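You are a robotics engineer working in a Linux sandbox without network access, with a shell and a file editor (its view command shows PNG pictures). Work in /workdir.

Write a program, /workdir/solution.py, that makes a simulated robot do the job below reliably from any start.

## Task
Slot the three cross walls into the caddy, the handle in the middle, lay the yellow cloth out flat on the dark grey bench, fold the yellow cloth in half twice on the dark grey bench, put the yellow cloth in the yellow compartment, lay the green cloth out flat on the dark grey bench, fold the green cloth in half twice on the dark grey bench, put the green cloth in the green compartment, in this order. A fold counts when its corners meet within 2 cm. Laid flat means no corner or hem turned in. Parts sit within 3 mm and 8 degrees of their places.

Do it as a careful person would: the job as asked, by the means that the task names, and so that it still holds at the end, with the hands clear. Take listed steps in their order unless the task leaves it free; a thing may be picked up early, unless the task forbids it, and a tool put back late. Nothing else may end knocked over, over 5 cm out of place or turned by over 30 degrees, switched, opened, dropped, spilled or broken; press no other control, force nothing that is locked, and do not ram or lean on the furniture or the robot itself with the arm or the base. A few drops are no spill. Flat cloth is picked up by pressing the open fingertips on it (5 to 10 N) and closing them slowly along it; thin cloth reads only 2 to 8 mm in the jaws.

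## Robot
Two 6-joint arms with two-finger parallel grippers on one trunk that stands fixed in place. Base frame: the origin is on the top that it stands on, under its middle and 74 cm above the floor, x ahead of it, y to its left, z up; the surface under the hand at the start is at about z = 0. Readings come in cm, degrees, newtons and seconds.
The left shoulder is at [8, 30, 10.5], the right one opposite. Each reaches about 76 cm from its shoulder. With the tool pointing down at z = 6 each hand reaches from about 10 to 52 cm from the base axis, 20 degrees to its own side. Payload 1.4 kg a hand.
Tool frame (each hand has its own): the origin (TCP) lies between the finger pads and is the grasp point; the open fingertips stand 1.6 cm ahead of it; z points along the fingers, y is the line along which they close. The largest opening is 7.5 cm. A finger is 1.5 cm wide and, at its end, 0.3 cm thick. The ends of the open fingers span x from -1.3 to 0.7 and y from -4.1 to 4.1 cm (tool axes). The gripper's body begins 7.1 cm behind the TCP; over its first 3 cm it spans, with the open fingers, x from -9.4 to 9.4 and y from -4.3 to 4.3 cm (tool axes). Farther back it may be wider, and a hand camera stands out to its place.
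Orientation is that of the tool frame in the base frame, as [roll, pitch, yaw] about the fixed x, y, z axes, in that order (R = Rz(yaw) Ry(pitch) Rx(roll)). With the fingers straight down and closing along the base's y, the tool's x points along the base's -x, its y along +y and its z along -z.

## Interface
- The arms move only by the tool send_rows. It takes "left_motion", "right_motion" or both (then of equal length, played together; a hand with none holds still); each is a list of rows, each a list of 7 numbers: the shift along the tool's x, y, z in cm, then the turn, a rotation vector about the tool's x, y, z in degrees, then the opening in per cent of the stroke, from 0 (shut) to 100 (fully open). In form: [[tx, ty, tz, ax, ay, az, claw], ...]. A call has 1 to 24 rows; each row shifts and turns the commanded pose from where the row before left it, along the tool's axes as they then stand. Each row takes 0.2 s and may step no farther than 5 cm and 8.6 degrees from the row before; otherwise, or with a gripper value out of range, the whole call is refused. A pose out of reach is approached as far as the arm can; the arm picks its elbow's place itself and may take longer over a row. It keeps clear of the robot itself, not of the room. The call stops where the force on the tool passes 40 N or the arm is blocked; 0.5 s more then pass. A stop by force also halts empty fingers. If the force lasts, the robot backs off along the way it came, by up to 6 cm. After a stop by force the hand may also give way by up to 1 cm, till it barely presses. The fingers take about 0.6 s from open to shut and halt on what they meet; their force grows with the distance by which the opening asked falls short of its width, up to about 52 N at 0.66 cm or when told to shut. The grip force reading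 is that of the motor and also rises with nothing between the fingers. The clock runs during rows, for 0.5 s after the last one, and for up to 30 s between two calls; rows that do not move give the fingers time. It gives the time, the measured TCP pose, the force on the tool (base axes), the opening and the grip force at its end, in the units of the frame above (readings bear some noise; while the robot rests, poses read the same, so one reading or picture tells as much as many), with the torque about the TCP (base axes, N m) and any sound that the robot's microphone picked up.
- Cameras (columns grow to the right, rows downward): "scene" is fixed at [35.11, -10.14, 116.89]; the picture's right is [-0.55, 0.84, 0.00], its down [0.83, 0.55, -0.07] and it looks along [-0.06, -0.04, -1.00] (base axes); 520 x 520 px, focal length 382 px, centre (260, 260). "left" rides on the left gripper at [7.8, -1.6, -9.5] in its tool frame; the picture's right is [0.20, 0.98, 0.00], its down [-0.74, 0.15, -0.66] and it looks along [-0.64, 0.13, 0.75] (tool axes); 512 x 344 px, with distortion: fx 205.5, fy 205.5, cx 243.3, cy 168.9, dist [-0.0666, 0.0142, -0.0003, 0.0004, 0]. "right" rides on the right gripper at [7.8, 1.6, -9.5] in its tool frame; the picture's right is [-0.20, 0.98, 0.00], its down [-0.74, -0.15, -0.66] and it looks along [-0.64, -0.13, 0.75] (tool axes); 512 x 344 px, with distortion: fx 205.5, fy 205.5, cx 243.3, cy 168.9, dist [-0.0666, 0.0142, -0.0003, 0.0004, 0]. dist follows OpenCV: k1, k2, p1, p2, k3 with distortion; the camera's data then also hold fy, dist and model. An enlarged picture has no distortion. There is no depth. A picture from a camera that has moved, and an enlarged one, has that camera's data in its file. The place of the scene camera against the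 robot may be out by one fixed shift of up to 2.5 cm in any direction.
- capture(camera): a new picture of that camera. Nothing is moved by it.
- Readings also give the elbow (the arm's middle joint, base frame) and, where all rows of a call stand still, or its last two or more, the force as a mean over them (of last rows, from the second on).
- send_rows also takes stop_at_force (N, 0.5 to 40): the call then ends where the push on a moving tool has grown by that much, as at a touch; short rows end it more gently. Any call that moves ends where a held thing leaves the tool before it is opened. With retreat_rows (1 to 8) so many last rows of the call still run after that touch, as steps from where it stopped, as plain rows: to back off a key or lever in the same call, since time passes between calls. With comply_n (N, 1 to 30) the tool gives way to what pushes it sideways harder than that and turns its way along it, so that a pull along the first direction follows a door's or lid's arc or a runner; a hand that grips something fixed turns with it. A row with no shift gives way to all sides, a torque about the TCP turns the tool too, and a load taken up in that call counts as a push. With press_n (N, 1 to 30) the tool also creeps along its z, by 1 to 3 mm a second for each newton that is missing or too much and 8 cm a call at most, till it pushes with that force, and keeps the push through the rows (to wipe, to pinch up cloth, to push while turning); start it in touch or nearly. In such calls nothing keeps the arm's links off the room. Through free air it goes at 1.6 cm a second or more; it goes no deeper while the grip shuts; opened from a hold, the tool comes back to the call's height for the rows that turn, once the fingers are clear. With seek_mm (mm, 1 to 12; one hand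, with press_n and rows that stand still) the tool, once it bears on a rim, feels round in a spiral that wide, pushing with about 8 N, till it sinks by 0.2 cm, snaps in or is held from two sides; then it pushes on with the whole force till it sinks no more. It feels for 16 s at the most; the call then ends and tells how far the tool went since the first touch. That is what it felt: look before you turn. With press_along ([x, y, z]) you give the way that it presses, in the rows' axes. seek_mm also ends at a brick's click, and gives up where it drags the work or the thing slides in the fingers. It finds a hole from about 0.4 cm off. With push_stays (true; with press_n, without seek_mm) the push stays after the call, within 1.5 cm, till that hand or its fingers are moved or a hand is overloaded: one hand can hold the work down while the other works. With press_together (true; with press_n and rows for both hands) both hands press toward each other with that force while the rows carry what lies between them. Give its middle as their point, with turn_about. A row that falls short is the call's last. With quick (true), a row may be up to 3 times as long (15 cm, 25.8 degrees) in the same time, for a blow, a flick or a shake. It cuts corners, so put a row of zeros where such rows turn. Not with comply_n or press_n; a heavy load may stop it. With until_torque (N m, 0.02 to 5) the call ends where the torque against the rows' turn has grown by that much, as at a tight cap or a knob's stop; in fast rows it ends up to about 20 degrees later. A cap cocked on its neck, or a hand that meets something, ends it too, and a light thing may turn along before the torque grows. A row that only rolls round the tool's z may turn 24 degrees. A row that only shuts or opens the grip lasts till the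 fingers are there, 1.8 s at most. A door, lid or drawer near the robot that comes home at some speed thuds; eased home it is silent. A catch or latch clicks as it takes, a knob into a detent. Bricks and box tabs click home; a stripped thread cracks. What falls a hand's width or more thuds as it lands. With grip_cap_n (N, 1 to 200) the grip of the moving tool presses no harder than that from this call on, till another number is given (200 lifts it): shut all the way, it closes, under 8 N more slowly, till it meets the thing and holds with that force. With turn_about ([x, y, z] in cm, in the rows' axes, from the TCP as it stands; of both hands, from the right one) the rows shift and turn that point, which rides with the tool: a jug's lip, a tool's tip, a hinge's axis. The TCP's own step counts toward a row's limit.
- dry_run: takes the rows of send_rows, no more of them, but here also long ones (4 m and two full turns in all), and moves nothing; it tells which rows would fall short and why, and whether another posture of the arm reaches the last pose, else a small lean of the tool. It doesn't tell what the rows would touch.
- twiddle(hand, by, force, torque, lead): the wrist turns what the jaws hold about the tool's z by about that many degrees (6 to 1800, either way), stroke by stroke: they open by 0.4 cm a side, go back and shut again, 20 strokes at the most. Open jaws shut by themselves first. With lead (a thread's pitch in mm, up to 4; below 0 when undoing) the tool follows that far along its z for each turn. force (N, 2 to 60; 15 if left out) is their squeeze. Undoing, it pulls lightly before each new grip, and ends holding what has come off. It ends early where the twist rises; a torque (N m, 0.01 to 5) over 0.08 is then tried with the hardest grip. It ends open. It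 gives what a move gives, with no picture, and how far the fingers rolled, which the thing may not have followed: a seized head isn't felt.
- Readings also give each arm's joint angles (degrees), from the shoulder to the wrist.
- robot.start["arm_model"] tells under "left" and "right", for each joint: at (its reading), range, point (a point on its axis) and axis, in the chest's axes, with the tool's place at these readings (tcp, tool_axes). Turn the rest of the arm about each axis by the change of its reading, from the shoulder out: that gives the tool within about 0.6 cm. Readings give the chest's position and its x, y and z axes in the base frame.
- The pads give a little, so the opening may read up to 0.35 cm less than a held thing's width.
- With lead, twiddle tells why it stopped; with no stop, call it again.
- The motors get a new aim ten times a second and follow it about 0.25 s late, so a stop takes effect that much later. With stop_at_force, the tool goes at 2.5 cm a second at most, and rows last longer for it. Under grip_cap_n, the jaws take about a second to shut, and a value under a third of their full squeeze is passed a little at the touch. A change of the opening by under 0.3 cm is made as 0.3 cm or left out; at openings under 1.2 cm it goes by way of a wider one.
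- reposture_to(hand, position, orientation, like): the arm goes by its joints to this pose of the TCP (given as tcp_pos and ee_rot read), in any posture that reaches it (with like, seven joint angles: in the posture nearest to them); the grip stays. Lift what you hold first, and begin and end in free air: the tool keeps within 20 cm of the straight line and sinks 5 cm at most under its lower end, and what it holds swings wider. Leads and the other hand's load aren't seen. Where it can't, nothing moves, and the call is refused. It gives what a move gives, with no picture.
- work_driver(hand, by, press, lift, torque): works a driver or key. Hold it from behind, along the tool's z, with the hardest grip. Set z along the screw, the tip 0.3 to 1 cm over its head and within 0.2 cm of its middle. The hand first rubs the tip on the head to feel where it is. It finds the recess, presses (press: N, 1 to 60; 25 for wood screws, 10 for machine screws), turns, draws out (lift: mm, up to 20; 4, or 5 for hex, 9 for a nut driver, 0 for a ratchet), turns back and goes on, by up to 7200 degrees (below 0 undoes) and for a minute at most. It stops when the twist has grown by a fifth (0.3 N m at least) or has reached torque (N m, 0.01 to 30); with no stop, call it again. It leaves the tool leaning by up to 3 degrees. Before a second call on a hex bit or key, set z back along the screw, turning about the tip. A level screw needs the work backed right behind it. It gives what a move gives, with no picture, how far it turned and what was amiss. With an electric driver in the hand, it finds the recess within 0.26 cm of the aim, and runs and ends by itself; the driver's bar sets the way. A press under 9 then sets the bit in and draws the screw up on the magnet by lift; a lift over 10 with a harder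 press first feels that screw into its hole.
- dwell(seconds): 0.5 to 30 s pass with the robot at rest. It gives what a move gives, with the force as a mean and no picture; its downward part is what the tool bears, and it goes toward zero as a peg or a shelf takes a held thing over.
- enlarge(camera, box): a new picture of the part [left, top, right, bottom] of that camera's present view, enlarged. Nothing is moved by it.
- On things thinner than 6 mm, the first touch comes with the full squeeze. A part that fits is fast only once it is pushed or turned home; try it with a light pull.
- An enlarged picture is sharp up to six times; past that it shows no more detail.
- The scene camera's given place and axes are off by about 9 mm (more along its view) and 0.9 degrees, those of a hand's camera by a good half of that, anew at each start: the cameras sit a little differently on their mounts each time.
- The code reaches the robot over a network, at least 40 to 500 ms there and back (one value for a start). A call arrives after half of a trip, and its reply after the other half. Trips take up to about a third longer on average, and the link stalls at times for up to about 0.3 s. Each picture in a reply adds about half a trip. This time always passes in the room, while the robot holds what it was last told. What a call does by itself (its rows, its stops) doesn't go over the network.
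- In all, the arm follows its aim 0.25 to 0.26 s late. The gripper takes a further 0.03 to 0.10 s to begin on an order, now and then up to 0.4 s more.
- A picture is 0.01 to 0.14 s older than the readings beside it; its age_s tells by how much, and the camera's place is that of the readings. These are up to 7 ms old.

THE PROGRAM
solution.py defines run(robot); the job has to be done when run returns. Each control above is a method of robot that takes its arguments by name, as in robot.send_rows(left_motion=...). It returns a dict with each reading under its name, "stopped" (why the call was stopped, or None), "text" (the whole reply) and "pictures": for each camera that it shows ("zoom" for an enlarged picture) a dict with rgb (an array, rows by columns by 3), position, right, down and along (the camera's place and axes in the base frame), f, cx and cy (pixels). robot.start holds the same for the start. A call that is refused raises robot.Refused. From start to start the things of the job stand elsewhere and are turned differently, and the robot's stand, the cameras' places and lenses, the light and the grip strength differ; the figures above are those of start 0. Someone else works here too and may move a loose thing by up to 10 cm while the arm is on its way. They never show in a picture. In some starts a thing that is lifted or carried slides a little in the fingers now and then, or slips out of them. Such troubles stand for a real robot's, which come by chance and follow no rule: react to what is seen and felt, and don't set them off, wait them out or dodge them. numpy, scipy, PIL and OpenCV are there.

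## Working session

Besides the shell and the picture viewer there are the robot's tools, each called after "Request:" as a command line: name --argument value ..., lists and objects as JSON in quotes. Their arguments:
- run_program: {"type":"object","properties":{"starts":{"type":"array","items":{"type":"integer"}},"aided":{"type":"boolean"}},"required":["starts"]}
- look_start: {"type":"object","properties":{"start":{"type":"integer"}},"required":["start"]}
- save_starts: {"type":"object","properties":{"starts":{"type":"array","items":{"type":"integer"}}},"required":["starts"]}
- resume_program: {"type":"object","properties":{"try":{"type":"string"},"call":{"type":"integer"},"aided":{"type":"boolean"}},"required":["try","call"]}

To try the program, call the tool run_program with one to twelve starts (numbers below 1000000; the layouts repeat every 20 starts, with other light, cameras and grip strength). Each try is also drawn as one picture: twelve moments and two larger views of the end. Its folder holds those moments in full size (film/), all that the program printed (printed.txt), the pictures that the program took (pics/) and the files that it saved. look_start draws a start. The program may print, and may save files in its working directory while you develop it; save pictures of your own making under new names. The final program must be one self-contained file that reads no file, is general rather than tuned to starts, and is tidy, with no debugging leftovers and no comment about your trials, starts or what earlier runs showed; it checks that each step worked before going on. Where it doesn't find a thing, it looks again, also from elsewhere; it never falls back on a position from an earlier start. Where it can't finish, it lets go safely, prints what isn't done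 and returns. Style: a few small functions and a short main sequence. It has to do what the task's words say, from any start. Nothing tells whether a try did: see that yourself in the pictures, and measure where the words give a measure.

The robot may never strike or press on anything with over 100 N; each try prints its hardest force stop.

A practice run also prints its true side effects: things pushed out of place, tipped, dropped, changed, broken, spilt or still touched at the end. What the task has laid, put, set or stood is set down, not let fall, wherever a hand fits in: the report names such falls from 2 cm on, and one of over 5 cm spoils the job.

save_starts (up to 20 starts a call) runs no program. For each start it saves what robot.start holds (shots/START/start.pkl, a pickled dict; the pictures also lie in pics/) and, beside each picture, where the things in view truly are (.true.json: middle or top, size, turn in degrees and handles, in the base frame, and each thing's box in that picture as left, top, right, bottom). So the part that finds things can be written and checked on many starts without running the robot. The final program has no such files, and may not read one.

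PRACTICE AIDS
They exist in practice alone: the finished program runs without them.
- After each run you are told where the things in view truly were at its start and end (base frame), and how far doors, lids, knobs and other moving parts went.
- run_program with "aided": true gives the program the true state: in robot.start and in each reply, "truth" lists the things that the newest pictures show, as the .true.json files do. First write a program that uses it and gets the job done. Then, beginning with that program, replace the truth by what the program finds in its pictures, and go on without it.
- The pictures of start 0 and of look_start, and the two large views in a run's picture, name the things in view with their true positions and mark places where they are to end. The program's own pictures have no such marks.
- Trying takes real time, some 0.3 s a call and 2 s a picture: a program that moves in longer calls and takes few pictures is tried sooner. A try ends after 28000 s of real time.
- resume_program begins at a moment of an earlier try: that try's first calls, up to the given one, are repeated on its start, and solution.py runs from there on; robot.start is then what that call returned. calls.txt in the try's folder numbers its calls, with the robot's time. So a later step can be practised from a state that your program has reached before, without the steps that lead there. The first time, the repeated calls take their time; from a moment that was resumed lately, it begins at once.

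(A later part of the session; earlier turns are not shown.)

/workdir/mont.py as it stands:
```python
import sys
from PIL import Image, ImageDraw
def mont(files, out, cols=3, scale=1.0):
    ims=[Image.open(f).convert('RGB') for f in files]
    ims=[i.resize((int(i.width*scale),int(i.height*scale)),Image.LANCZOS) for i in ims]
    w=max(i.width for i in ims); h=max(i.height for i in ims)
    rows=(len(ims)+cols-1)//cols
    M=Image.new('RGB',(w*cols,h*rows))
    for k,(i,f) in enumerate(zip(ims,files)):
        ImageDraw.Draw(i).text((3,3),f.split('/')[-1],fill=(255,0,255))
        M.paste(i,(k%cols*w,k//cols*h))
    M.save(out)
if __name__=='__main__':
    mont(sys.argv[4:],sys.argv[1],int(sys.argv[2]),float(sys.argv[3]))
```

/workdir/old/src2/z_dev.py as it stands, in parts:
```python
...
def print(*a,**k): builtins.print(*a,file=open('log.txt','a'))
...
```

```bash
cd /workdir; for s in 187 194 186; do echo == $s; awk '/## yellow_twice/,/## yellow_in/' runs/083_start$s/log.txt | grep -v -E 'level|touch' | cut -c1-250; done; ls runs/083_start187 | tr '\n' ' '
```

```text
== 187
## yellow_twice call 141 t=271.0
  swivelled -89 r t=292.6 c=151 real=416 tip=[ 31.41 -25.54   0.1 ] d=[-1.09  0.49  0.06] dR=[1.9 1.7 1.3] F=[-4.6  0.5  7.8] w=7.49
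  see yellow at [ 31.73 -27.35] -65.9 size [14.38 28.42] area 380 bow [-0.22 -0.  ] sides [27.6  13.72 27.67 13.64] fill [0.26 0.29 0.31 0.27] TRUE open 0.53 top 1.5 d [ 0.3  0.9 27.9 27.9 28.2 28.2] corners [ 21.6 -39.8   0.1] [ 47.2 -28.    0.2] [ 
  swivelled -57 r t=325.7 c=167 real=474 tip=[ 32.45 -26.24   0.09] d=[-0.05 -0.2   0.11] dR=[0.5 0.1 0.8] F=[-1.5 -1.4  6.8] w=7.49
  see yellow at [ 32.62 -26.14] -122.7 size [14.52 28.25] area 377 bow [-0.01  0.01] sides [27.83 13.54 27.05 13.84] fill [0.28 0.28 0.3  0.24] TRUE open 0.53 top 1.5 d [ 0.4  0.9 27.9 28.  28.2 28.3] corners [ 17.  -24.4   0.1] [ 40.9 -39.4   0.2] [
  swivelled -57 r t=358.4 c=183 real=534 tip=[ 31.63 -26.55   0.13] d=[-0.87 -0.51  0.12] dR=[-0.5  1.6  0.8] F=[2.3 1.6 8.8] w=7.49
  see yellow at [ 31.8 -26.4] -180.0 size [14.2 28.2] area 376 bow [-0.05 -0.02] sides [27.65 13.3  27.2  13.61] fill [0.3  0.28 0.31 0.26] TRUE open 0.51 top 1.5 d [ 0.4  0.9 27.7 27.8 28.  28.1] corners [ 24.8 -12.3   0.1] [ 25.1 -40.3   0.2] [ 25.
   hem [-0.35 -0.3 ] hidden False held True
   before   w [0.   5.02] d [ 0.4  1.  27.3 27.4 27.6 27.7] P [-13.7  -6.9   0.2] [13.9 -6.7  0.2] [14.  -6.3  0.1] [-13.4  -6.    0. ]
  pinched r t=395.2 c=203 real=616 tip=[ 28.81 -36.73   0.09] d=[-0.24 -0.08  0.04] dR=[ 0.6 -0.2 -0.7] F=[ 2.9 -2.3 12.5] w=0.34
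   pinched  w [0.   0.34] d [ 0.8  1.  23.7 23.9 24.6 24.8] P [-13.6  -6.8   0.2] [11.2 -6.2  0.4] [10.3 -6.1  0.1] [-13.4  -6.    0. ]
   hem [-1.03 -1.  ] hidden False held False
   sight6   w [0.   0.34] d [ 1.   1.6 16.3 16.4 17.2 17.4] P [-13.4  -7.7   0.2] [ 1.6 -6.6  8.6] [ 0.8 -6.4  8. ] [-13.6  -6.1   0.1]
   hem [0.09 0.2 ] hidden False held True
   sight2.5 w [0.  0.3] d [ 1.   1.6 10.3 10.4 11.2 11.4] P [-13.5  -7.7   0.2] [-4.3 -7.2  6.6] [-5.  -7.   5.9] [-13.6  -6.1   0.1]
   hem [0.46 0.9 ] hidden False held True
   sight1.5 w [0.  0.3] d [0.9 1.6 6.1 6.3 6.9 7.1] P [-14.3  -7.2   0.2] [-7.9 -7.1  2.8] [-8.5 -7.   2.1] [-14.3  -5.6   0.1]
   down     w [0.  0.3] d [0.9 1.6 5.3 5.5 6.1 6.2] P [-15.   -6.9   0.1] [-9.2 -7.1  1.9] [-9.8 -6.9  1.2] [-14.9  -5.3   0.1]
   ironed   w [0.   2.96] d [0.9 1.5 1.6 2.1 2.2 2.8] P [-15.2  -6.8   0.2] [-14.7  -7.2   0.8] [-13.3  -7.1   1.3] [-15.   -5.2   0.1]
  see yellow at [ 30.76 -19.36] -97.1 size [14.71 14.64] area 195 bow [0.06 0.2 ] sides [13.3  13.25 13.54 13.54] fill [0.33 0.36 0.31 0.31] TRUE open 0.28 top 1.9 d [0.9 1.5 1.6 2.1 2.2 2.8] corners [ 25.  -11.2   0.2] [ 24.6 -11.7   0.8] [ 24.7 -13
   done     w [0.   2.96] d [0.9 1.5 1.6 2.1 2.2 2.8] P [-15.2  -6.8   0.2] [-14.7  -7.2   0.8] [-13.3  -7.1   1.3] [-15.   -5.2   0.1]
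PAR in {}
## yellow_in call 234 t=447.0
== 194
## yellow_twice call 144 t=249.2
  swivelled -91 r t=269.2 c=154 real=405 tip=[ 32.   -25.71   0.05] d=[-0.5   0.25  0.01] dR=[1.3 1.2 1.2] F=[-3.6  0.1  5.9] w=7.46
  see yellow at [ 31.83 -26.61] -77.3 size [14.4  28.68] area 379 bow [-0.17  0.03] sides [27.83 13.4  27.5  13.49] fill [0.29 0.29 0.32 0.25] TRUE open 0.54 top 1.3 d [ 0.3  1.  27.8 27.8 28.2 28.3] corners [ 19.5 -36.9   0.1] [ 46.8 -30.2   0.2] [ 
  swivelled -103 r t=299.2 c=167 real=455 tip=[ 32.63 -26.18   0.01] d=[ 0.13 -0.22 -0.09] dR=[ 0.1 -0.1  1.2] F=[-1.9 -0.2  6.2] w=7.48
  see yellow at [ 32.43 -26.39] -182.1 size [14.46 28.59] area 382 bow [-0.09 -0.06] sides [27.56 13.6  27.57 13.8 ] fill [0.29 0.28 0.32 0.27] TRUE open 0.53 top 1.4 d [ 0.4  0.9 27.7 27.8 28.1 28.2] corners [ 25.8 -11.9   0.1] [ 25.1 -40.    0.2] [
   hem [ 0.12 -0.7 ] hidden False held True
   before   w [0.   4.98] d [ 0.4  1.  27.5 27.5 27.9 28. ] P [-14.1  -7.    0.2] [13.8 -6.9  0.2] [13.9 -6.4  0.1] [-13.6  -6.2   0. ]
  pinched r t=330.9 c=186 real=525 tip=[ 29.44 -36.73   0.02] d=[-0.05 -0.09 -0.05] dR=[ 0.5 -0.3 -0.6] F=[ 1.8 -2.5 10.7] w=0.36
   pinched  w [0.   0.35] d [ 0.8  1.  24.  24.3 24.9 25.2] P [-13.9  -6.9   0.2] [11.3 -6.2  0.5] [10.4 -6.2  0.1] [-13.6  -6.2   0. ]
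   hem [-0.27 -1.29] hidden False held False
   sight6   w [0.   0.34] d [ 1.   1.4 16.  16.2 17.  17.2] P [-13.1  -7.9   0.4] [ 1.6 -6.2  8.7] [ 0.8 -6.3  8.1] [-13.3  -6.5   0.1]
   hem [-0.57  0.21] hidden False held True
   sight2.5 w [0.   0.34] d [ 1.1  1.4 10.1 10.4 11.2 11.4] P [-13.1  -7.9   0.4] [-4.  -6.9  6.7] [-4.7 -6.9  5.9] [-13.3  -6.5   0.1]
   hem [0.03 0.21] hidden False held True
   sight1.5 w [0.   0.34] d [1.1 1.3 5.4 5.5 6.3 6.5] P [-13.2  -7.8   0.4] [-7.5 -7.1  2.9] [-8.2 -7.   2.1] [-13.3  -6.5   0.1]
   down     w [0.   0.34] d [1.1 1.3 4.9 4.9 5.8 5.8] P [-13.7  -7.7   0.4] [-8.2 -6.9  2.2] [-8.9 -7.   1.4] [-13.6  -6.4   0.1]
   ironed   w [0.   2.98] d [0.6 1.2 1.3 1.3 1.7 2. ] P [-13.8  -7.7   0.3] [-13.4  -7.4   0.7] [-12.3  -7.3   1.1] [-13.7  -6.4   0.1]
  see yellow at [ 32.05 -20.02] -93.8 size [14.37 14.41] area 193 bow [0.08 0.16] sides [13.5  13.37 13.6  13.47] fill [0.31 0.31 0.29 0.3 ] TRUE open 0.28 top 2.0 d [0.6 1.2 1.3 1.3 1.7 2. ] corners [ 25.3 -12.4   0.3] [ 25.5 -12.8   0.7] [ 25.6 -13
   done     w [0.   2.98] d [0.6 1.2 1.3 1.3 1.7 2. ] P [-13.8  -7.7   0.3] [-13.4  -7.4   0.7] [-12.3  -7.3   1.1] [-13.7  -6.4   0.1]
PAR in {}
## yellow_in call 217 t=376.3
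== 186
## yellow_twice call 163 t=281.9
  swivelled -90 r t=303.1 c=174 real=429 tip=[ 32.   -25.64   0.04] d=[-0.5   0.23  0.03] dR=[1.  0.5 1.2] F=[-5.1  0.1  8.4] w=7.46
  see yellow at [ 32.2 -25. ] -90.0 size [14.2 28.6] area 378 bow [-0.13 -0.14] sides [27.5  13.46 27.3  13.63] fill [0.28 0.29 0.33 0.28] TRUE open 0.52 top 1.2 d [ 0.3  1.  27.8 27.8 28.2 28.2] corners [ 17.7 -32.3   0.1] [ 45.9 -32.1   0.2] [ 45.9
  swivelled -90 r t=332.5 c=187 real=485 tip=[ 31.41 -26.04   0.1 ] d=[-1.09 -0.17  0.  ] dR=[-0.2  2.2  0.4] F=[-2.6 -0.2  6.4] w=7.49
  see yellow at [ 31.7 -25.5] -180.0 size [14.4 28.4] area 379 bow [ 0.02 -0.  ] sides [27.45 13.81 27.4  13.92] fill [0.29 0.28 0.29 0.27] TRUE open 0.52 top 1.1 d [ 0.3  0.9 27.7 27.7 28.1 28.1] corners [ 24.5 -11.3   0.1] [ 24.7 -39.4   0.2] [ 25.
   hem [-0.39 -0.6 ] hidden False held True
   before   w [0. 5.] d [ 0.3  0.9 27.4 27.4 27.8 27.8] P [-13.9  -7.1   0.2] [13.9 -7.   0.2] [13.9 -6.7  0.1] [-13.5  -6.3   0. ]
  pinched r t=365.4 c=206 real=556 tip=[ 28.1  -35.52   0.09] d=[-0.41  0.18  0.02] dR=[ 0.5  0.3 -0.2] F=[ 2.9 -2.  11.3] w=0.35
   pinched  w [0.   0.32] d [ 0.9  0.9 22.8 23.2 23.6 24. ] P [-13.4  -6.9   0.2] [10.6 -6.5  0.4] [ 9.8 -6.6  0.1] [-13.   -6.1   0. ]
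   hem [-0.69 -1.3 ] hidden False held True
   sight6   w [0.   0.32] d [ 0.8  1.3 15.4 15.5 16.2 16.3] P [-13.2  -7.4   0.1] [ 0.9 -7.   8.2] [ 0.3 -6.9  7.7] [-13.1  -6.1   0.1]
   hem [0.01 0.2 ] hidden False held True
   sight2.5 w [0.   0.32] d [ 0.8  1.3  9.7  9.7 10.5 10.5] P [-13.2  -7.4   0.1] [-4.6 -7.   6.1] [-5.1 -6.9  5.5] [-13.1  -6.1   0.1]
   hem [0.24 0.5 ] hidden False held True
   sight1.5 w [0.   0.32] d [0.9 1.4 5.3 5.4 6.  6.2] P [-13.7  -7.2   0.1] [-8.  -6.7  2.4] [-8.6 -6.7  1.8] [-13.5  -5.8   0.1]
   down     w [0.   0.32] d [0.8 1.3 4.6 4.6 5.3 5.3] P [-14.   -7.    0.1] [-8.9 -6.7  1.6] [-9.5 -6.5  1.1] [-13.9  -5.7   0.1]
   ironed   w [0.   3.04] d [1.  1.5 1.5 1.6 1.9 2.1] P [-14.3  -7.    0.2] [-14.4  -6.6   1.1] [-12.8  -6.9   1.3] [-13.9  -5.6   0.1]
  see yellow at [ 31.09 -19.05] -97.0 size [14.46 14.51] area 194 bow [0.11 0.13] sides [13.37 13.29 13.69 13.51] fill [0.31 0.33 0.26 0.32] TRUE open 0.28 top 2.2 d [1.  1.5 1.5 1.6 1.9 2.1] corners [ 24.7 -11.2   0.2] [ 25.1 -11.1   1.1] [ 24.8 -12
   done     w [0.   3.04] d [1.  1.5 1.5 1.6 1.9 2.1] P [-14.3  -7.    0.2] [-14.4  -6.6   1.1] [-12.8  -6.9   1.3] [-13.9  -5.6   0.1]
PAR in {}
## yellow_in call 237 t=412.8
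calls.txt cp_end.pkl cp_green_flat.pkl cp_green_in.pkl cp_green_once.pkl cp_green_twice.pkl cp_yellow_flat.pkl cp_yellow_in.pkl cp_yellow_once.pkl cp_yellow_twice.pkl film film.png k001_16.jpg k002_23.jpg k003_24.jpg k004_27.jpg k005_28.jpg k006_28.jpg k007_29.jpg k008_33.jpg k009_34.jpg k010_34.jpg k011_37.jpg k012_37.jpg k013_39.jpg k014_40.jpg k015_40.jpg k016_43.jpg k017_50.jpg k018_51.jpg k019_54.jpg k020_55.jpg k021_55.jpg k022_56.jpg k023_60.jpg k024_61.jpg k025_61.jpg k026_64.jpg k027_64.jpg k028_66.jpg k029_67.jpg k030_67.jpg k031_70.jpg k032_77.jpg k033_78.jpg k034_81.jpg k035_82.jpg k036_82.jpg k037_83.jpg k038_87.jpg k039_88.jpg k040_88.jpg k041_91.jpg k042_91.jpg k043_93.jpg k044_94.jpg k045_94.jpg k046_97.jpg k047_107.jpg k048_110c.jpg k049_119c.jpg k050_121s.jpg k051_121s.jpg k052_122s.jpg k053_122s.jpg k054_135pil.jpg k055_141c.jpg k056_155c.jpg k057_172c.jpg k058_187c.jpg k059_193s.jpg k060_205pir.jpg k061_210s.jpg k062_212s.jpg k063_214s.jpg k064_216dor.jpg k065_231irr.jpg k066_234c.jpg k067_237.jpg k068_255c.jpg k069_272c.jpg k070_283unl.jpg k071_288pil.jpg k072_296e.jpg k073_300c.jpg k074_308c.jpg k075_316c.jpg k076_318s.jpg k077_318s.jpg k078_319s.jpg k079_319s.jpg k080_332pil.jpg k081_338c.jpg k082_353c.jpg k083_369c.jpg k084_375s.jpg k085_388pir.jpg k086_393s.jpg k087_395s.jpg k088_397s.jpg k089_399dor.jpg k090_414irr.jpg k091_417c.jpg k092_420.jpg k093_433c.jpg k094_447c.jpg k095_458unl.jpg k096_463pil.jpg k097_471e.jpg k098_474.jpg k099_484.jpg log.txt p066.png p068.png p069.png p091.png p093.png p094.png pics printed.txt rec.jsonl solution.py 
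```

```bash
cd /workdir; cat > an26.py <<'E'
import re,glob,sys,json,numpy as np
np.set_printoptions(precision=1,suppress=True,linewidth=250,sign=' ',floatmode='fixed')
for r in sys.argv[1:]:
  for f in sorted(glob.glob(f'runs/{r}_start*/rec.jsonl')):
    R=[json.loads(l) for l in open(f)]
    for col in ('yellow','green'):
        T={x['tag']:x for x in R if x['stage']=='twice' and x['colour']==col}
        if 'done' not in T: continue
        P0=np.array(T['before']['P']); o=np.argsort(P0[:,0]); near,far=o[:2],o[2:]
        near=near[np.argsort(P0[near,1])]
        tags=[t for t in T if t!='done']
        Ps=np.array([T[t]['P'] for t in tags])
        P=np.array(T['done']['P']); D=max(np.linalg.norm(a-b) for a in P for b in P)
        print(f"{f[14:17]}{col[0]} len {np.ptp(Ps[1][:,0]):.1f} along {np.diff(Ps[:,near,0].mean(1))} lat {np.diff(Ps[:,near[0],1])} sep {Ps[[0,1,2,-1]][:,near[1],1]-Ps[[0,1,2,-1]][:,near[0],1]} D {D:.1f} {T['done']['par']}")
print(tags)
E
python3 an26.py 083 081
```

```text
184y len 25.1 along [ 0.0  0.2  0.0 -0.0 -0.1 -0.0] lat [-0.0 -0.7  0.0  0.1  0.0 -0.1] sep [ 0.7  0.7  1.0  1.0] D 1.3 {}
184g len 25.4 along [ 0.1 -0.3 -0.1  0.0  0.0  0.1] lat [ 0.0 -0.4  0.0  0.0  0.0 -0.1] sep [ 0.6  0.6  0.8  0.8] D 1.5 {}
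185y len 25.9 along [ 0.1 -0.6  0.0  0.0 -0.0 -0.1] lat [ 0.0  0.1  0.0  0.0  0.1 -0.1] sep [ 0.8  0.8  0.9  0.8] D 1.3 {}
185g len 26.7 along [ 0.0 -0.7  0.0  0.0 -0.2 -0.0] lat [ 0.0  0.1  0.0  0.0  0.1 -0.0] sep [ 0.6  0.6  0.7  0.6] D 1.2 {}
186y len 24.0 along [ 0.5  0.0  0.0 -0.4 -0.3 -0.2] lat [ 0.2 -0.5  0.0  0.2  0.2  0.0] sep [ 0.8  0.8  1.3  1.4] D 2.1 {}
186g len 24.6 along [ 0.0 -0.6  0.0  0.0  0.0 -0.0] lat [ 0.0 -0.1  0.0  0.0  0.0  0.0] sep [ 1.0  1.0  1.1  1.0] D 1.6 {}
187y len 24.8 along [ 0.1  0.0 -0.1 -0.8 -0.6 -0.2] lat [ 0.1 -0.9  0.0  0.5  0.3  0.1] sep [ 0.9  0.8  1.6  1.6] D 2.8 {}
187g len 25.3 along [ 0.1  0.5  0.0  0.0 -0.2  0.0] lat [ 0.1 -0.8  0.0  0.0  0.1  0.0] sep [ 0.9  0.8  1.1  1.1] D 1.8 {}
188y len 26.9 along [-0.1 -0.2 -0.0 -0.1  0.0  0.1] lat [ 0.1 -0.1  0.0  0.0  0.0  0.0] sep [ 0.5  0.5  0.6  0.5] D 1.3 {}
188g len 27.0 along [ 0.0 -0.6 -0.1  0.0  0.0  0.0] lat [ 0.0 -0.0  0.0  0.0  0.1 -0.1] sep [ 0.5  0.5  0.5  0.5] D 1.7 {}
189y len 25.7 along [ 0.1 -0.4  0.0 -0.1 -0.1 -0.1] lat [ 0.0  0.1  0.0  0.0  0.0  0.1] sep [ 0.7  0.7  0.7  0.6] D 1.2 {}
189g len 25.2 along [ 0.2  0.1 -0.1 -0.4 -0.3 -0.2] lat [ 0.1 -0.9  0.1  0.2 -0.4  0.0] sep [ 0.7  0.6  1.2  1.1] D 1.6 {}
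190y len 25.6 along [ 0.2 -0.2  0.0  0.0 -0.1  0.0] lat [ 0.1 -0.0  0.0  0.0  0.0  0.0] sep [ 0.8  0.8  0.8  0.8] D 1.2 {}
190g len 25.8 along [ 0.0 -0.8  0.0  0.0  0.0 -0.1] lat [ 0.0  0.2  0.0  0.0  0.0  0.0] sep [ 0.7  0.7  0.6  0.6] D 1.5 {}
191y len 25.2 along [ 0.0  0.1  0.0 -0.1 -0.2  0.0] lat [ 0.0 -0.5  0.0  0.0  0.0  0.0] sep [ 0.9  0.9  1.2  1.2] D 1.9 {}
191g len 25.2 along [ 0.0 -0.1  0.0  0.0  0.1 -0.1] lat [ 0.0 -0.5  0.0  0.1 -0.1  0.0] sep [ 0.6  0.6  1.0  0.9] D 1.5 {}
192y len 25.4 along [ 0.1  0.1  0.0  0.0  0.0 -0.0] lat [ 0.0 -0.1  0.0  0.0  0.0  0.0] sep [ 0.1  0.0  0.2  0.2] D 3.3 {}
192g len 26.0 along [-0.0  0.1  0.2  0.0 -0.0  0.0 -1.8] lat [ 0.1 -0.1  0.0  0.0  0.0  0.0  0.9] sep [ 0.7  0.6  0.7  0.5] D 3.7 {}
193y len 24.5 along [ 0.5 -0.0  0.0 -0.0 -0.3 -0.1] lat [ 0.1 -0.4  0.0  0.0  0.1  0.0] sep [ 0.8  0.8  1.2  1.3] D 1.7 {}
193g len 26.5 along [ 0.0 -0.2  0.0 -0.1  0.2 -0.2] lat [ 0.1  0.0  0.0  0.0 -0.1  0.0] sep [ 0.8  0.8  0.8  0.8] D 1.4 {}
194y len 25.2 along [ 0.1  0.5  0.0 -0.1 -0.4 -0.1] lat [ 0.1 -1.1  0.0  0.1  0.2  0.0] sep [ 0.8  0.7  1.4  1.3] D 2.0 {}
194g len 25.7 along [ 0.0 -0.0  0.0  0.0 -0.1  0.0] lat [ 0.0  0.0  0.0  0.0  0.1  0.0] sep [ 0.7  0.7  0.7  0.6] D 1.4 {}
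195y len 26.2 along [ 0.0 -0.4  0.0  0.0 -0.1 -0.1] lat [ 0.0 -0.0  0.0  0.0  0.0  0.0] sep [ 0.8  0.8  0.9  0.9] D 1.1 {}
195g len 26.3 along [ 0.0 -0.6 -0.0 -0.1 -0.1  0.0] lat [ 0.0  0.1  0.1  0.0 -0.0  0.0] sep [ 0.9  0.9  1.0  0.9] D 1.3 {}
164y len 26.4 along [-0.1 -0.7  0.0  0.0  0.0  0.0] lat [ 0.0 -0.0  0.0  0.0  0.0  0.0] sep [ 0.6  0.6  0.7  0.7] D 1.3 {'cap': 10}
164g len 26.3 along [ 0.0 -0.7 -0.1  0.0 -0.1 -0.1] lat [ 0.0  0.0  0.0  0.0  0.1 -0.1] sep [ 0.9  0.9  0.9  0.9] D 1.3 {'cap': 10}
165y len 25.9 along [ 0.0 -0.8  0.0 -0.1 -0.1 -0.0] lat [ 0.0  0.1  0.0  0.0  0.1 -0.1] sep [ 0.8  0.8  0.9  0.8] D 1.8 {'cap': 200}
165g len 25.1 along [ 0.0  0.0  0.0 -0.1  1.0 -0.1] lat [ 0.0 -1.0  0.0  0.1 -0.9  0.0] sep [ 0.7  0.7  1.0  1.0] D 2.4 {'cap': 200}
166y len 25.1 along [ 0.0 -0.4  0.0 -0.0  0.0  0.0] lat [ 0.0  0.1  0.0  0.0  0.0  0.0] sep [ 4.7  4.7  4.7  4.7] D 5.0 {'cap': 10}
166g len 26.2 along [ 0.0 -0.3  0.0  0.0  0.0  0.0] lat [ 0.1 -0.1  0.0  0.0  0.0  0.0] sep [ 0.7  0.6  0.7  0.7] D 2.0 {'cap': 200}
167y len 25.3 along [ 0.0 -0.6 -0.0 -0.0 -0.1  0.0] lat [ 0.0  0.3  0.0  0.0  0.0  0.0] sep [ 0.9  0.9  0.9  0.8] D 1.6 {'cap': 200}
167g len 24.8 along [ 0.0 -0.2  0.0  0.0 -0.0  0.0] lat [ 0.1 -0.2  0.0  0.0  0.0  0.0] sep [ 0.8  0.7  0.7  0.7] D 2.3 {'cap': 200}
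168y len 25.2 along [ 0.0 -0.2 -0.1 -0.1 -0.0  0.0] lat [ 0.0 -0.1  0.0  0.0  0.0  0.0] sep [ 0.6  0.6  0.7  0.7] D 1.5 {'cap': 200}
168g len 27.6 along [ 0.0 -0.1 -0.1 -0.9 -1.0  0.0] lat [-0.1  0.0  0.0  0.1 -0.1  0.0] sep [ 0.1  0.2 -0.0 -0.1] D 18.4 {'cap': 200}
169y len 26.0 along [ 0.0 -0.7  0.0 -0.1 -0.1  0.0] lat [ 0.0  0.1  0.0  0.1  0.0 -0.1] sep [ 0.7  0.7  0.7  0.6] D 2.0 {'cap': 200}
169g len 25.4 along [ 0.0 -0.6  0.0 -0.0  0.0 -0.3] lat [ 0.0  0.2  0.0  0.0  0.0  0.1] sep [ 0.6  0.6  0.6  0.6] D 1.7 {'cap': 200}
170y len 26.3 along [ 0.0 -0.7 -0.0  0.0 -0.0  0.1] lat [ 0.0  0.1  0.0  0.0  0.0 -0.1] sep [ 0.9  0.9  0.9  0.8] D 1.1 {'cap': 200}
170g len 24.7 along [ 0.0  0.3  0.0 -0.0  0.0  0.0] lat [ 0.0 -0.7  0.0  0.1  0.0  0.0] sep [ 0.9  0.9  1.2  1.0] D 1.5 {'cap': 200}
172y len 26.6 along [ 0.0 -0.4  0.0 -0.1  0.0  0.0] lat [ 0.0  0.0  0.0  0.0  0.0  0.0] sep [ 0.4  0.4  0.4  0.4] D 1.8 {'cap': 10}
172g len 25.7 along [-0.1  0.1  0.2 -0.1 -0.0  0.0  0.0] lat [ 0.2 -0.2 -0.1 -0.1  0.0  0.0 -0.1] sep [ 0.4  0.3  0.4  0.5] D 2.4 {'cap': 200}
173y len 26.4 along [ 0.1 -0.1  0.0  0.0 -0.2 -0.1] lat [ 0.1  0.0  0.0  0.0 -0.1  0.1] sep [ 0.9  0.9  0.9  0.9] D 1.2 {'cap': 200}
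173g len 26.0 along [ 0.0  0.0  0.0 -0.0  0.0 -0.0] lat [ 0.0 -0.1  0.1 -0.0  0.0  0.0] sep [ 0.4  0.4  0.4  0.4] D 2.7 {'cap': 200}
174y len 25.5 along [-0.1 -0.1  0.0  0.0 -0.2 -0.1] lat [-0.1  0.0  0.0  0.0 -0.0  0.1] sep [ 0.6  0.7  0.7  0.7] D 1.5 {'cap': 200}
174g len 24.7 along [ 0.2  0.4  0.0 -0.1  1.4  0.0] lat [ 0.0 -1.1  0.0  0.1 -1.2  0.0] sep [ 0.6  0.6  1.2  1.1] D 2.9 {'cap': 10}
175y len 26.0 along [ 0.0 -0.4 -0.1  0.0 -0.1 -0.0] lat [ 0.0  0.0  0.0  0.0  0.0  0.0] sep [ 1.0  1.0  0.9  0.9] D 1.6 {'cap': 200}
175g len 25.3 along [ 0.0 -0.2  0.0 -0.1 -0.1 -0.1] lat [ 0.0 -0.2  0.1  0.1 -0.1  0.0] sep [ 1.0  1.0  1.1  0.9] D 1.8 {'cap': 200}
['before', 'pinched', 'sight6', 'sight2.5', 'sight1.5', 'down', 'ironed']
```

```bash
cd /workdir; awk '/## yellow_in/,/## green_flat/' runs/083_start194/log.txt | grep -v -E 'level|touch' | cut -c1-330; ls runs/083_start194 | tr '\n' ' ' | cut -c700-1800; d=runs/083_start187; python3 mont.py v/m.jpg 3 1 $d/k060_205pir.jpg $d/k061_210s.jpg $d/k062_212s.jpg $d/k063_214s.jpg $d/k064_216dor.jpg $d/k065_231irr.jpg
```

```text
## yellow_in call 217 t=376.3
   locate share 0.52 moved [-0.41 -0.36 -0.07] [ 0.08 -0.31  0.25]
  swivelled 92 r t=399.9 c=231 real=696 tip=[ 30.62 -24.72   0.33] d=[0.62 0.64 0.32] dR=[ 2.3 -1.4 -0.6] F=[ 2.8  2.1 13.4] w=7.49
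  see yellow at [ 30.47 -25.75] -6.1 size [14.43 14.56] area 191 bow [0.1  0.31] sides [13.42 13.47 13.14 13.58] fill [0.31 0.34 0.29 0.3 ] TRUE open 0.28 top 2.0 d [0.7 1.2 1.3 1.4 1.8 2. ] corners [ 22.7 -32.4   0.1] [ 23.1 -32.3   0.7] [ 24.2 -32.2   1.1] [ 22.8 -31.1   0.1]
  swivelled 96 r t=429.3 c=245 real=763 tip=[ 30.45 -23.9    0.36] d=[0.45 1.46 0.29] dR=[ 4.5 -1.  -0.5] F=[ 1.8  3.7 14.4] w=7.49
  see yellow at [ 30.25 -25.67] 74.7 size [14.58 14.79] area 193 bow [0.12 0.19] sides [13.53 13.41 13.15 13.53] fill [0.3  0.35 0.29 0.3 ] TRUE open 0.28 top 2.3 d [0.4 1.3 1.5 2.4 2.8 3.3] corners [ 34.9 -34.5   0.4] [ 35.1 -34.2   0.6] [ 36.2 -32.1   0.8] [ 33.7 -34.2   0.1]
  swivelled 16 r t=453.3 c=258 real=804 tip=[ 30.34 -25.55   0.11] d=[ 0.34 -0.19  0.04] dR=[ 0.6  0.  -1.1] F=[ 1.7 -0.9 11.8] w=7.5
  see yellow at [ 30.64 -25.54] 89.1 size [14.51 14.67] area 194 bow [0.2  0.22] sides [13.46 13.46 13.18 13.55] fill [0.32 0.35 0.27 0.31] TRUE open 0.27 top 2.1 d [0.4 1.3 1.5 2.3 2.6 3.1] corners [ 37.4 -32.9   0.4] [ 37.4 -32.6   0.7] [ 37.8 -30.4   0.7] [ 36.1 -32.9   0.1]
  down l t=470.5 c=267 real=821 tip=[ 30.71 -18.22   1.77] d=[-0.13  0.14  0.22] dR=[-0.2 -0.2 -0.3] F=[1.1 1.  5.9] w=3.23
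   before   w [3.23 7.5 ] d [0.4 1.3 1.5 2.3 2.6 3.1] P [-7.3 -6.8  0.4] [-7.  -6.8  0.7] [-4.8 -7.3  0.7] [-7.3 -5.5  0.1]
  pushed r t=483.4 c=272 real=838 tip=[ 30.79 -21.69   0.35] d=[-0.03 -2.42  0.05] dR=[-3.6  0.1 -2.7] F=[-3.2 -9.2  6.2] w=7.49
   under    w [3.23 7.49] d [0.5 1.2 1.5 2.2 2.6 3.1] P [-5.4 -6.6  0.4] [-5.  -6.7  0.7] [-2.9 -7.1  0.8] [-5.3 -5.4  0.1]
  gripped l t=490.0 c=277 real=857 tip=[ 30.7  -17.7    1.25] d=[-0.15 -0.26  0.71] dR=[-1.7  0.1 -0.9] F=[ 0.7 -1.8  2. ] w=0.18
   pinched  w [0.18 7.5 ] d [0.5 1.2 1.4 2.4 2.8 3.3] P [-5.5 -6.6  0.4] [-5.1 -6.7  0.6] [-2.8 -7.2  0.8] [-5.4 -5.4  0.1]
   done     w [1.76 7.5 ] d [0.5 1.8 2.  4.7 5.2 5.7] P [-9.2 -4.3  1.3] [-8.9 -4.7  1.2] [-5.  -7.3  0.7] [-8.5 -2.8  0.6]
PAR flat {}
## green_flat call 287 t=510.2
44_98.jpg k045_98.jpg k046_101.jpg k047_111.jpg k048_114c.jpg k049_123c.jpg k050_125s.jpg k051_125s.jpg k052_126s.jpg k053_126s.jpg k054_138pil.jpg k055_144c.jpg k056_158c.jpg k057_171c.jpg k058_177s.jpg k059_188pir.jpg k060_193s.jpg k061_195s.jpg k062_197s.jpg k063_199dor.jpg k064_214irr.jpg k065_217c.jpg k066_220.jpg k067_236c.jpg k068_250c.jpg k069_262c.jpg k070_273unl.jpg k071_278pil.jpg k072_286e.jpg k073_290c.jpg k074_298c.jpg k075_306c.jpg k076_308s.jpg k077_308s.jpg k078_309s.jpg k079_309s.jpg k080_323pil.jpg k081_329c.jpg k082_341c.jpg k083_358c.jpg k084_364s.jpg k085_375pir.jpg k086_380s.jpg k087_382s.jpg k088_384s.jpg k089_386dor.jpg k090_401irr.jpg k091_404c.jpg k092_407.jpg k093_423c.jpg k094_441c.jpg k095_453c.jpg k096_464unl.jpg k097_469pil.jpg k098_477e.jpg k099_480.jpg k100_490.jpg log.txt p065.png p067.png p068.png p069.png p091.png p093.png p094.png p095.png pics printed.txt rec.jsonl solution.py 
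```

View /workdir/v/m.jpg

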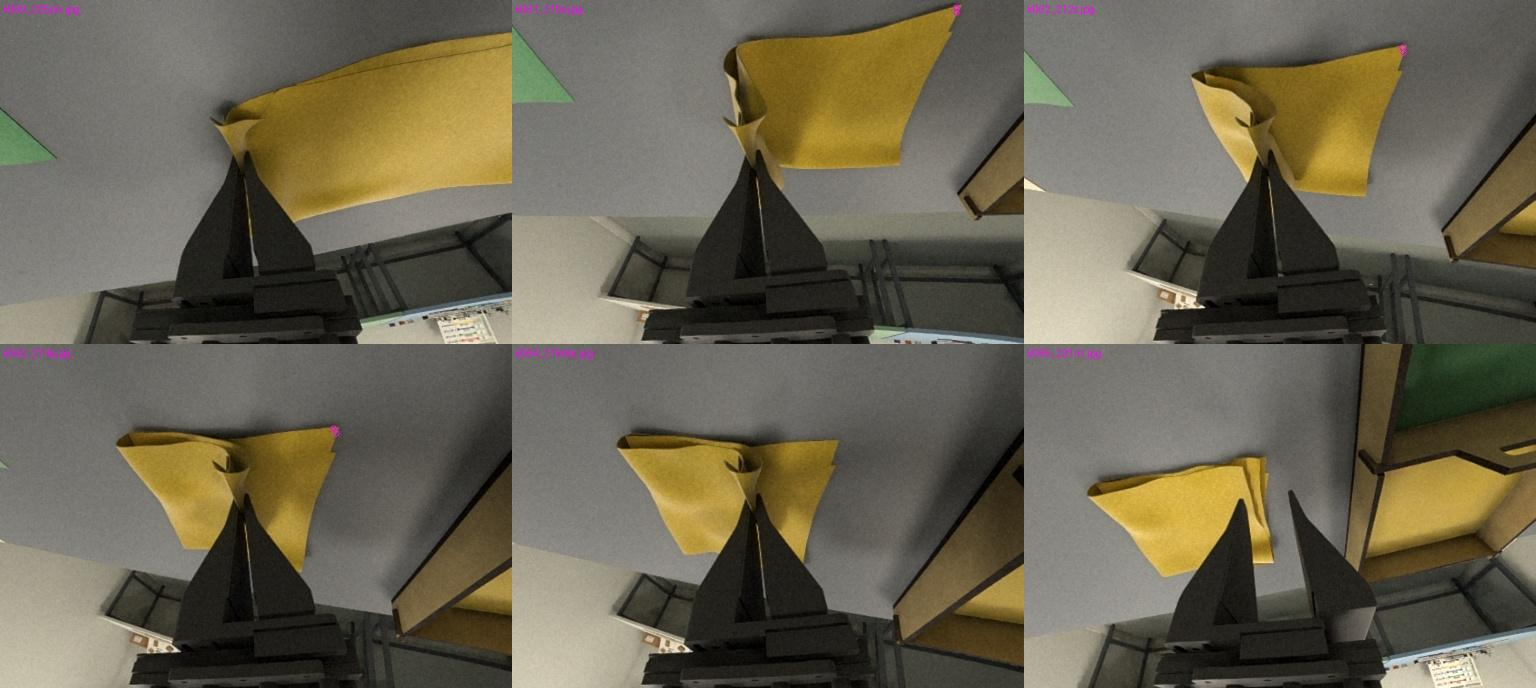

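```bash
cd /workdir; awk '/## yellow_flat/,/## yellow_twice/' runs/083_start192/log.txt | grep -v -E 'level|touch' | cut -c1-330; awk '/## green_flat/,/## green_twice/' runs/083_start192/log.txt | grep -v -E 'level|touch|hem' | cut -c1-260;  echo; awk '/## yellow_flat/,/## yellow_once/' runs/083_start193/log.txt | grep -v -E 'level|touch|hem' | cut -c1-260; awk '/## green_flat/,/## green_once/' runs/083_start193/log.txt | grep -v -E 'level|touch|hem' | cut -c1-260; ls runs/083_start192 | tr '\n' ' ' | cut -c700-2200
```

```text
## yellow_flat call 121 t=202.7
  see yellow at [ 35.39 -59.92] 5.8 size [28.49 28.05] area 744 bow [-0.22  0.25] sides [26.91 27.71 26.66 27.38] fill [0.29 0.28 0.31 0.26] TRUE open 1.0 top 2.1 d [27.5 28.  28.1 28.4 39.4 39.9] corners [ 51.3 -73.3   0.1] [ 48.3 -45.5   0.1] [ 20.  -48.5   0.1] [ 23.3 -75.9   0.3] err [0.5 0.2 1.  1.2]
 slide [ 35.39 -59.92   0.  ] -> [ 32.5  -26.03   0.  ] by -6 cost -9 path [ 33.   -49.    31.22 -14.93]
  see yellow at [ 32.07 -26.38] 1.7 size [28.85 28.72] area 764 bow [-0.48  0.44] sides [27.31 27.97 27.41 27.12] fill [0.28 0.29 0.3  0.25] TRUE open 1.0 top 0.5 d [27.8 28.  28.1 28.4 39.4 40. ] corners [ 47.  -40.5   0.1] [ 46.  -12.4   0.1] [ 17.6 -13.4   0.1] [ 19.2 -41.3   0.3] err [0.3 0.4 0.5 0.7]
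PAR once {}
## yellow_once call 133 t=235.1
   hem [-0.5  -0.36] hidden False held True
   hem [-0.52 -0.22] hidden False held True
   hem [-0.79 -0.39] hidden False held True
   hem [-1.31 -0.74] hidden False held True
   before   w [4.96 5.03] d [27.8 28.  28.1 28.4 39.4 40. ] P [ 14.5 -14.5   0.1] [14.3 13.6  0.1] [-14.1  13.5   0.1] [-13.3 -14.6   0.3]
  pinched l t=262.3 c=146 real=353 tip=[ 31.4  -14.94  -0.05] d=[ 0.03  0.44 -0.09] dR=[ 0.4  0.2 -0.4] F=[-3.2  3.8  6.8] w=0.18
  pinched r t=262.3 c=146 real=353 tip=[ 32.05 -38.89   0.05] d=[ 0.01  0.09 -0.02] dR=[-0.  -0.   0.4] F=[-2.5  0.6  8.5] w=0.22
   pinched  w [0.18 0.22] d [23.5 24.3 28.  28.2 36.6 37.2] P [ 12.3 -14.5   0.1] [12.1 13.7  0.1] [-12.2  13.4   0.1] [-11.2 -14.6   0.3]
  see yellow at [ 23.9 -26.7] 0.0 size [14.4 28. ] area 372 bow [-0.08 -0.08] sides [27.11 13.11 27.46 13.2 ] fill [0.29 0.29 0.31 0.28] TRUE open 0.51 top 1.5 d [ 0.8  3.2 26.8 26.8 27.6 27.6] corners [ 31.2 -40.9   0.2] [ 30.3 -13.4   0.1] [ 27.1 -13.6   0.1] [ 31.1 -40.1   0.1]
   done     w [3.   3.03] d [ 0.8  3.2 26.8 26.8 27.6 27.6] P [ -1.3 -14.5   0.2] [-1.4 13.1  0.1] [-4.6 12.9  0.1] [ -1.4 -13.7   0.1]
PAR twice {}
## yellow_twice call 154 t=281.1
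## green_flat call 347 t=636.7
  see green at [ 13.88 -62.35] 9.0 size [19.68 21.9 ] area 324 bow [-0.4   0.88] sides [16.56 18.91 21.44 14.11] fill [0.31 0.3  0.26 0.32] TRUE open 0.44 top 4.2 d [14.3 17.2 18.9 21.9 24.7 26.2] corners [  8.7 -74.9   0.2] [ 22.6 -71.8   0.1] [ 22.8 -54.6   
 slide [ 13.88 -62.35   0.  ] -> [ 32.5  -58.35   0.  ] by -9 cost -6 path [ 20.   -60.    38.92 -56.98]
  see green at [ 26.72 -61.93] -12.2 size [28.18 27.42] area 658 bow [-0.14 -0.37] sides [20.18 27.17 25.96 26.87] fill [0.28 0.32 0.28 0.39] TRUE open 0.9 top 2.1 d [20.1 26.4 27.2 27.7 32.4 38.9] corners [ 11.1 -72.8   0.3] [ 38.3 -71.1   0.1] [ 44.  -51.8  
 slide [ 26.72 -61.93   0.  ] -> [ 32.5  -26.06   0.  ] by 12 cost -9 path [ 30.   -53.    33.81 -16.64]
  see green at [ 32.52 -27.6 ] 1.8 size [28.11 28.99] area 748 bow [0.24 0.55] sides [27.5  27.41 27.26 26.78] fill [0.27 0.31 0.26 0.27] TRUE open 1.0 top 0.8 d [27.2 27.7 27.8 27.9 38.5 39.8] corners [ 19.8 -42.8   0.2] [ 47.  -41.5   0.1] [ 46.8 -13.6   0.1
 slide [ 32.52 -27.6    0.  ] -> [ 32.5  -54.06   0.  ] by 44 cost -11 path [ 23.   -39.    33.6  -68.87]
  see green at [ 33.55 -53.79] -44.1 size [28.71 28.33] area 697 bow [-1.76 -0.61] sides [27.45 18.66 28.87 27.21] fill [0.29 0.28 0.29 0.25] TRUE open 1.0 top 0.6 d [27.5 27.6 27.8 27.9 38.6 39.8] corners [ 35.2 -74.5   0.2] [ 53.9 -54.   -0.1] [ 33.6 -34.8  
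 slide [ 33.55 -53.79   0.  ] -> [ 32.5  -26.06   0.  ] by 44 cost -8 path [ 41.   -45.    31.74 -14.56]
  see green at [ 32.68 -26.69] 0.9 size [28.82 28.46] area 753 bow [-0.4   0.37] sides [27.09 27.61 27.09 27.36] fill [0.3  0.27 0.3  0.26] TRUE open 1.0 top 0.5 d [27.6 27.6 27.8 28.1 38.7 39.9] corners [ 48.4 -40.9   0.2] [ 47.2 -13.3   0.1] [ 19.1 -13.8   0
PAR once {}
## green_once call 384 t=727.9
   before   w [5.   5.03] d [27.6 27.6 27.8 28.1 38.7 39.9] P [ 15.5 -14.4   0.2] [14.7 13.2  0.1] [-13.4  13.1   0.1] [-12.3 -14.5   0.1]
  pinched l t=755.0 c=400 real=1175 tip=[ 31.87 -15.31  -0.06] d=[ 0.24  0.85 -0.1 ] dR=[ 1.1 -0.5  0. ] F=[-4.8  4.7  5.7] w=0.18
  pinched r t=755.0 c=400 real=1175 tip=[ 32.58 -39.11   0.06] d=[0.08 0.02 0.11] dR=[ 0.1 -0.3  0.1] F=[-1.6  0.2  7.9] w=0.18
   pinched  w [0.18 0.18] d [23.5 24.  27.7 27.9 36.  37.2] P [ 13.6 -14.3   0.3] [12.6 13.6  0.1] [-11.4  13.2   0.1] [ -9.9 -14.5   0.1]
  see green at [ 24.52 -26.81] 2.1 size [14.54 29.11] area 377 bow [-0.53  0.06] sides [27.67 12.15 27.55 13.5 ] fill [0.31 0.31 0.31 0.25] TRUE open 0.52 top 3.5 d [ 1.4  2.5 26.8 28.  28.  29.2] corners [ 33.1 -41.3   0.3] [ 32.1 -13.3   0.1] [ 29.9 -12.2   
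   done     w [3.03 3.  ] d [ 1.4  2.5 26.8 28.  28.  29.2] P [  0.2 -14.6   0.3] [-0.4 13.4  0.1] [-2.6 14.5  0.2] [ -0.5 -13.4   0.1]
PAR twice {}
## green_twice call 408 t=773.6

## yellow_flat call 119 t=178.4
  see yellow at [ 40.7 -58.5] 0.0 size [28.8 28.4] area 760 bow [-0.21  0.26] sides [27.51 27.7  26.84 27.6 ] fill [0.3  0.29 0.32 0.28] TRUE open 1.0 top 2.1 d [27.3 28.1 28.3 28.4 39.2 40. ] corners [ 55.2 -73.3   0.1] [ 54.6 -45.2   0.1] [ 26.2 -45.7   0.1]
 slide [ 40.7 -58.5   0. ] -> [ 32.5 -26.2   0. ] by -0 cost -11 path [ 38.  -47.   29.8 -14.7]
  see yellow at [ 32.58 -26.56] 2.6 size [29.11 28.77] area 772 bow [-0.41  0.32] sides [27.59 27.78 27.61 27.58] fill [0.29 0.3  0.28 0.28] TRUE open 1.0 top 0.3 d [28.  28.  28.1 28.3 39.4 40.2] corners [ 47.9 -40.6   0.1] [ 46.3 -12.5   0.1] [ 18.  -13.8   
PAR once {}
## yellow_once call 131 t=209.6
## green_flat call 298 t=512.2
  see green at [ 19.09 -62.8 ] 5.2 size [20.01 21.91] area 327 bow [-0.55  0.79] sides [16.92 19.11 21.29 14.12] fill [0.27 0.33 0.29 0.33] TRUE open 0.45 top 4.2 d [14.4 17.3 19.2 22.  25.  26.3] corners [ 13.  -74.8   0.2] [ 27.  -71.9   0.1] [ 27.6 -54.6   
 slide [ 19.09 -62.8    0.  ] -> [ 32.5 -58.8   0. ] by -5 cost -7 path [ 26.   -60.    39.63 -56.64]
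  see green at [ 27.02 -62.33] -8.1 size [28.46 26.02] area 642 bow [ 0.18 -0.31] sides [20.43 27.23 24.64 26.48] fill [0.3  0.31 0.28 0.38] TRUE open 0.86 top 2.5 d [20.1 24.7 27.3 27.6 32.5 38. ] corners [ 11.2 -73.5   0.2] [ 38.4 -71.5   0.1] [ 42.5 -51.8  
 slide [ 27.02 -62.33   0.  ] -> [ 32.5 -26.1   0. ] by 8 cost -8 path [ 30.   -53.    34.13 -16.45]
  see green at [ 32.72 -28.28] 0.9 size [28.07 28.84] area 750 bow [0.3  0.52] sides [27.55 27.37 27.16 26.76] fill [0.29 0.3  0.28 0.3 ] TRUE open 1.0 top 0.8 d [27.3 27.6 27.8 27.9 38.5 39.7] corners [ 18.9 -43.1   0.3] [ 46.2 -42.4   0.1] [ 46.3 -14.5   0.1
 slide [ 32.72 -28.28   0.  ] -> [ 32.5 -54.1   0. ] by 45 cost -10 path [ 24.   -38.    33.11 -67.15]
  see green at [ 33.5  -53.35] -44.7 size [28.85 28.28] area 757 bow [-0.42  0.26] sides [27.58 27.64 27.36 27.71] fill [0.28 0.26 0.29 0.22] TRUE open 1.0 top 0.5 d [27.6 27.7 27.8 27.9 38.7 39.7] corners [ 34.  -73.8   0.2] [ 53.  -53.7   0.1] [ 33.2 -34.1  
 slide [ 33.5  -53.35   0.  ] -> [ 32.5 -26.1   0. ] by 45 cost -8 path [ 41.   -45.    31.96 -14.89]
  see green at [ 32.6 -26.5] 0.0 size [28.6 28.4] area 754 bow [-0.37  0.27] sides [27.25 27.5  27.11 27.3 ] fill [0.3  0.29 0.31 0.27] TRUE open 1.0 top 0.6 d [27.5 27.6 27.7 28.  38.7 39.7] corners [ 47.1 -40.8   0.2] [ 46.5 -13.3   0.1] [ 18.5 -13.2   0.1] 
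PAR once {}
## green_once call 334 t=597.0
044_102.jpg k045_102.jpg k046_105.jpg k047_105.jpg k048_107.jpg k049_108.jpg k050_108.jpg k051_111.jpg k052_121.jpg k053_124c.jpg k054_133c.jpg k055_135s.jpg k056_135s.jpg k057_136s.jpg k058_136s.jpg k059_148pil.jpg k060_154c.jpg k061_170c.jpg k062_185c.jpg k063_199c.jpg k064_205s.jpg k065_221pir.jpg k066_226s.jpg k067_228s.jpg k068_230s.jpg k069_232dor.jpg k070_247irr.jpg k071_250c.jpg k072_253.jpg k073_269c.jpg k074_283c.jpg k075_295c.jpg k076_306unl.jpg k077_311pil.jpg k078_322e.jpg k079_334unl.jpg k080_339pil.jpg k081_346e.jpg k082_350c.jpg k083_358c.jpg k084_367c.jpg k085_376c.jpg k086_384c.jpg k087_386s.jpg k088_386s.jpg k089_387s.jpg k090_387s.jpg k091_402pil.jpg k092_408c.jpg k093_424c.jpg k094_441c.jpg k095_447s.jpg k096_458mir.jpg k097_474c.jpg k098_480s.jpg k099_494pir.jpg k100_499s.jpg k101_501s.jpg k102_503s.jpg k103_505dor.jpg k104_520irr.jpg k105_523c.jpg k106_526.jpg k107_540c.jpg k108_554c.jpg k109_569c.jpg k110_580unl.jpg k111_585pil.jpg k112_596e.jpg k113_608unl.jpg k114_613pil.jpg k115_621e.jpg k116_624.jpg k117_634.jpg log.txt p071.png p073.png p074.png p075.png p105.png p107.png p108.png p109.png pics printed.txt rec.jsonl solution.py 
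```

```bash
cd /workdir; d=runs/083_start192; python3 mont.py v/m.jpg 4 .95 $d/k053_124c.jpg $d/k054_133c.jpg $d/k059_148pil.jpg $d/k060_154c.jpg $d/k082_350c.jpg $d/k083_358c.jpg $d/k084_367c.jpg $d/k086_384c.jpg $d/k091_402pil.jpg $d/k092_408c.jpg $d/k094_441c.jpg $d/k105_523c.jpg
```

```text
(no output)
```

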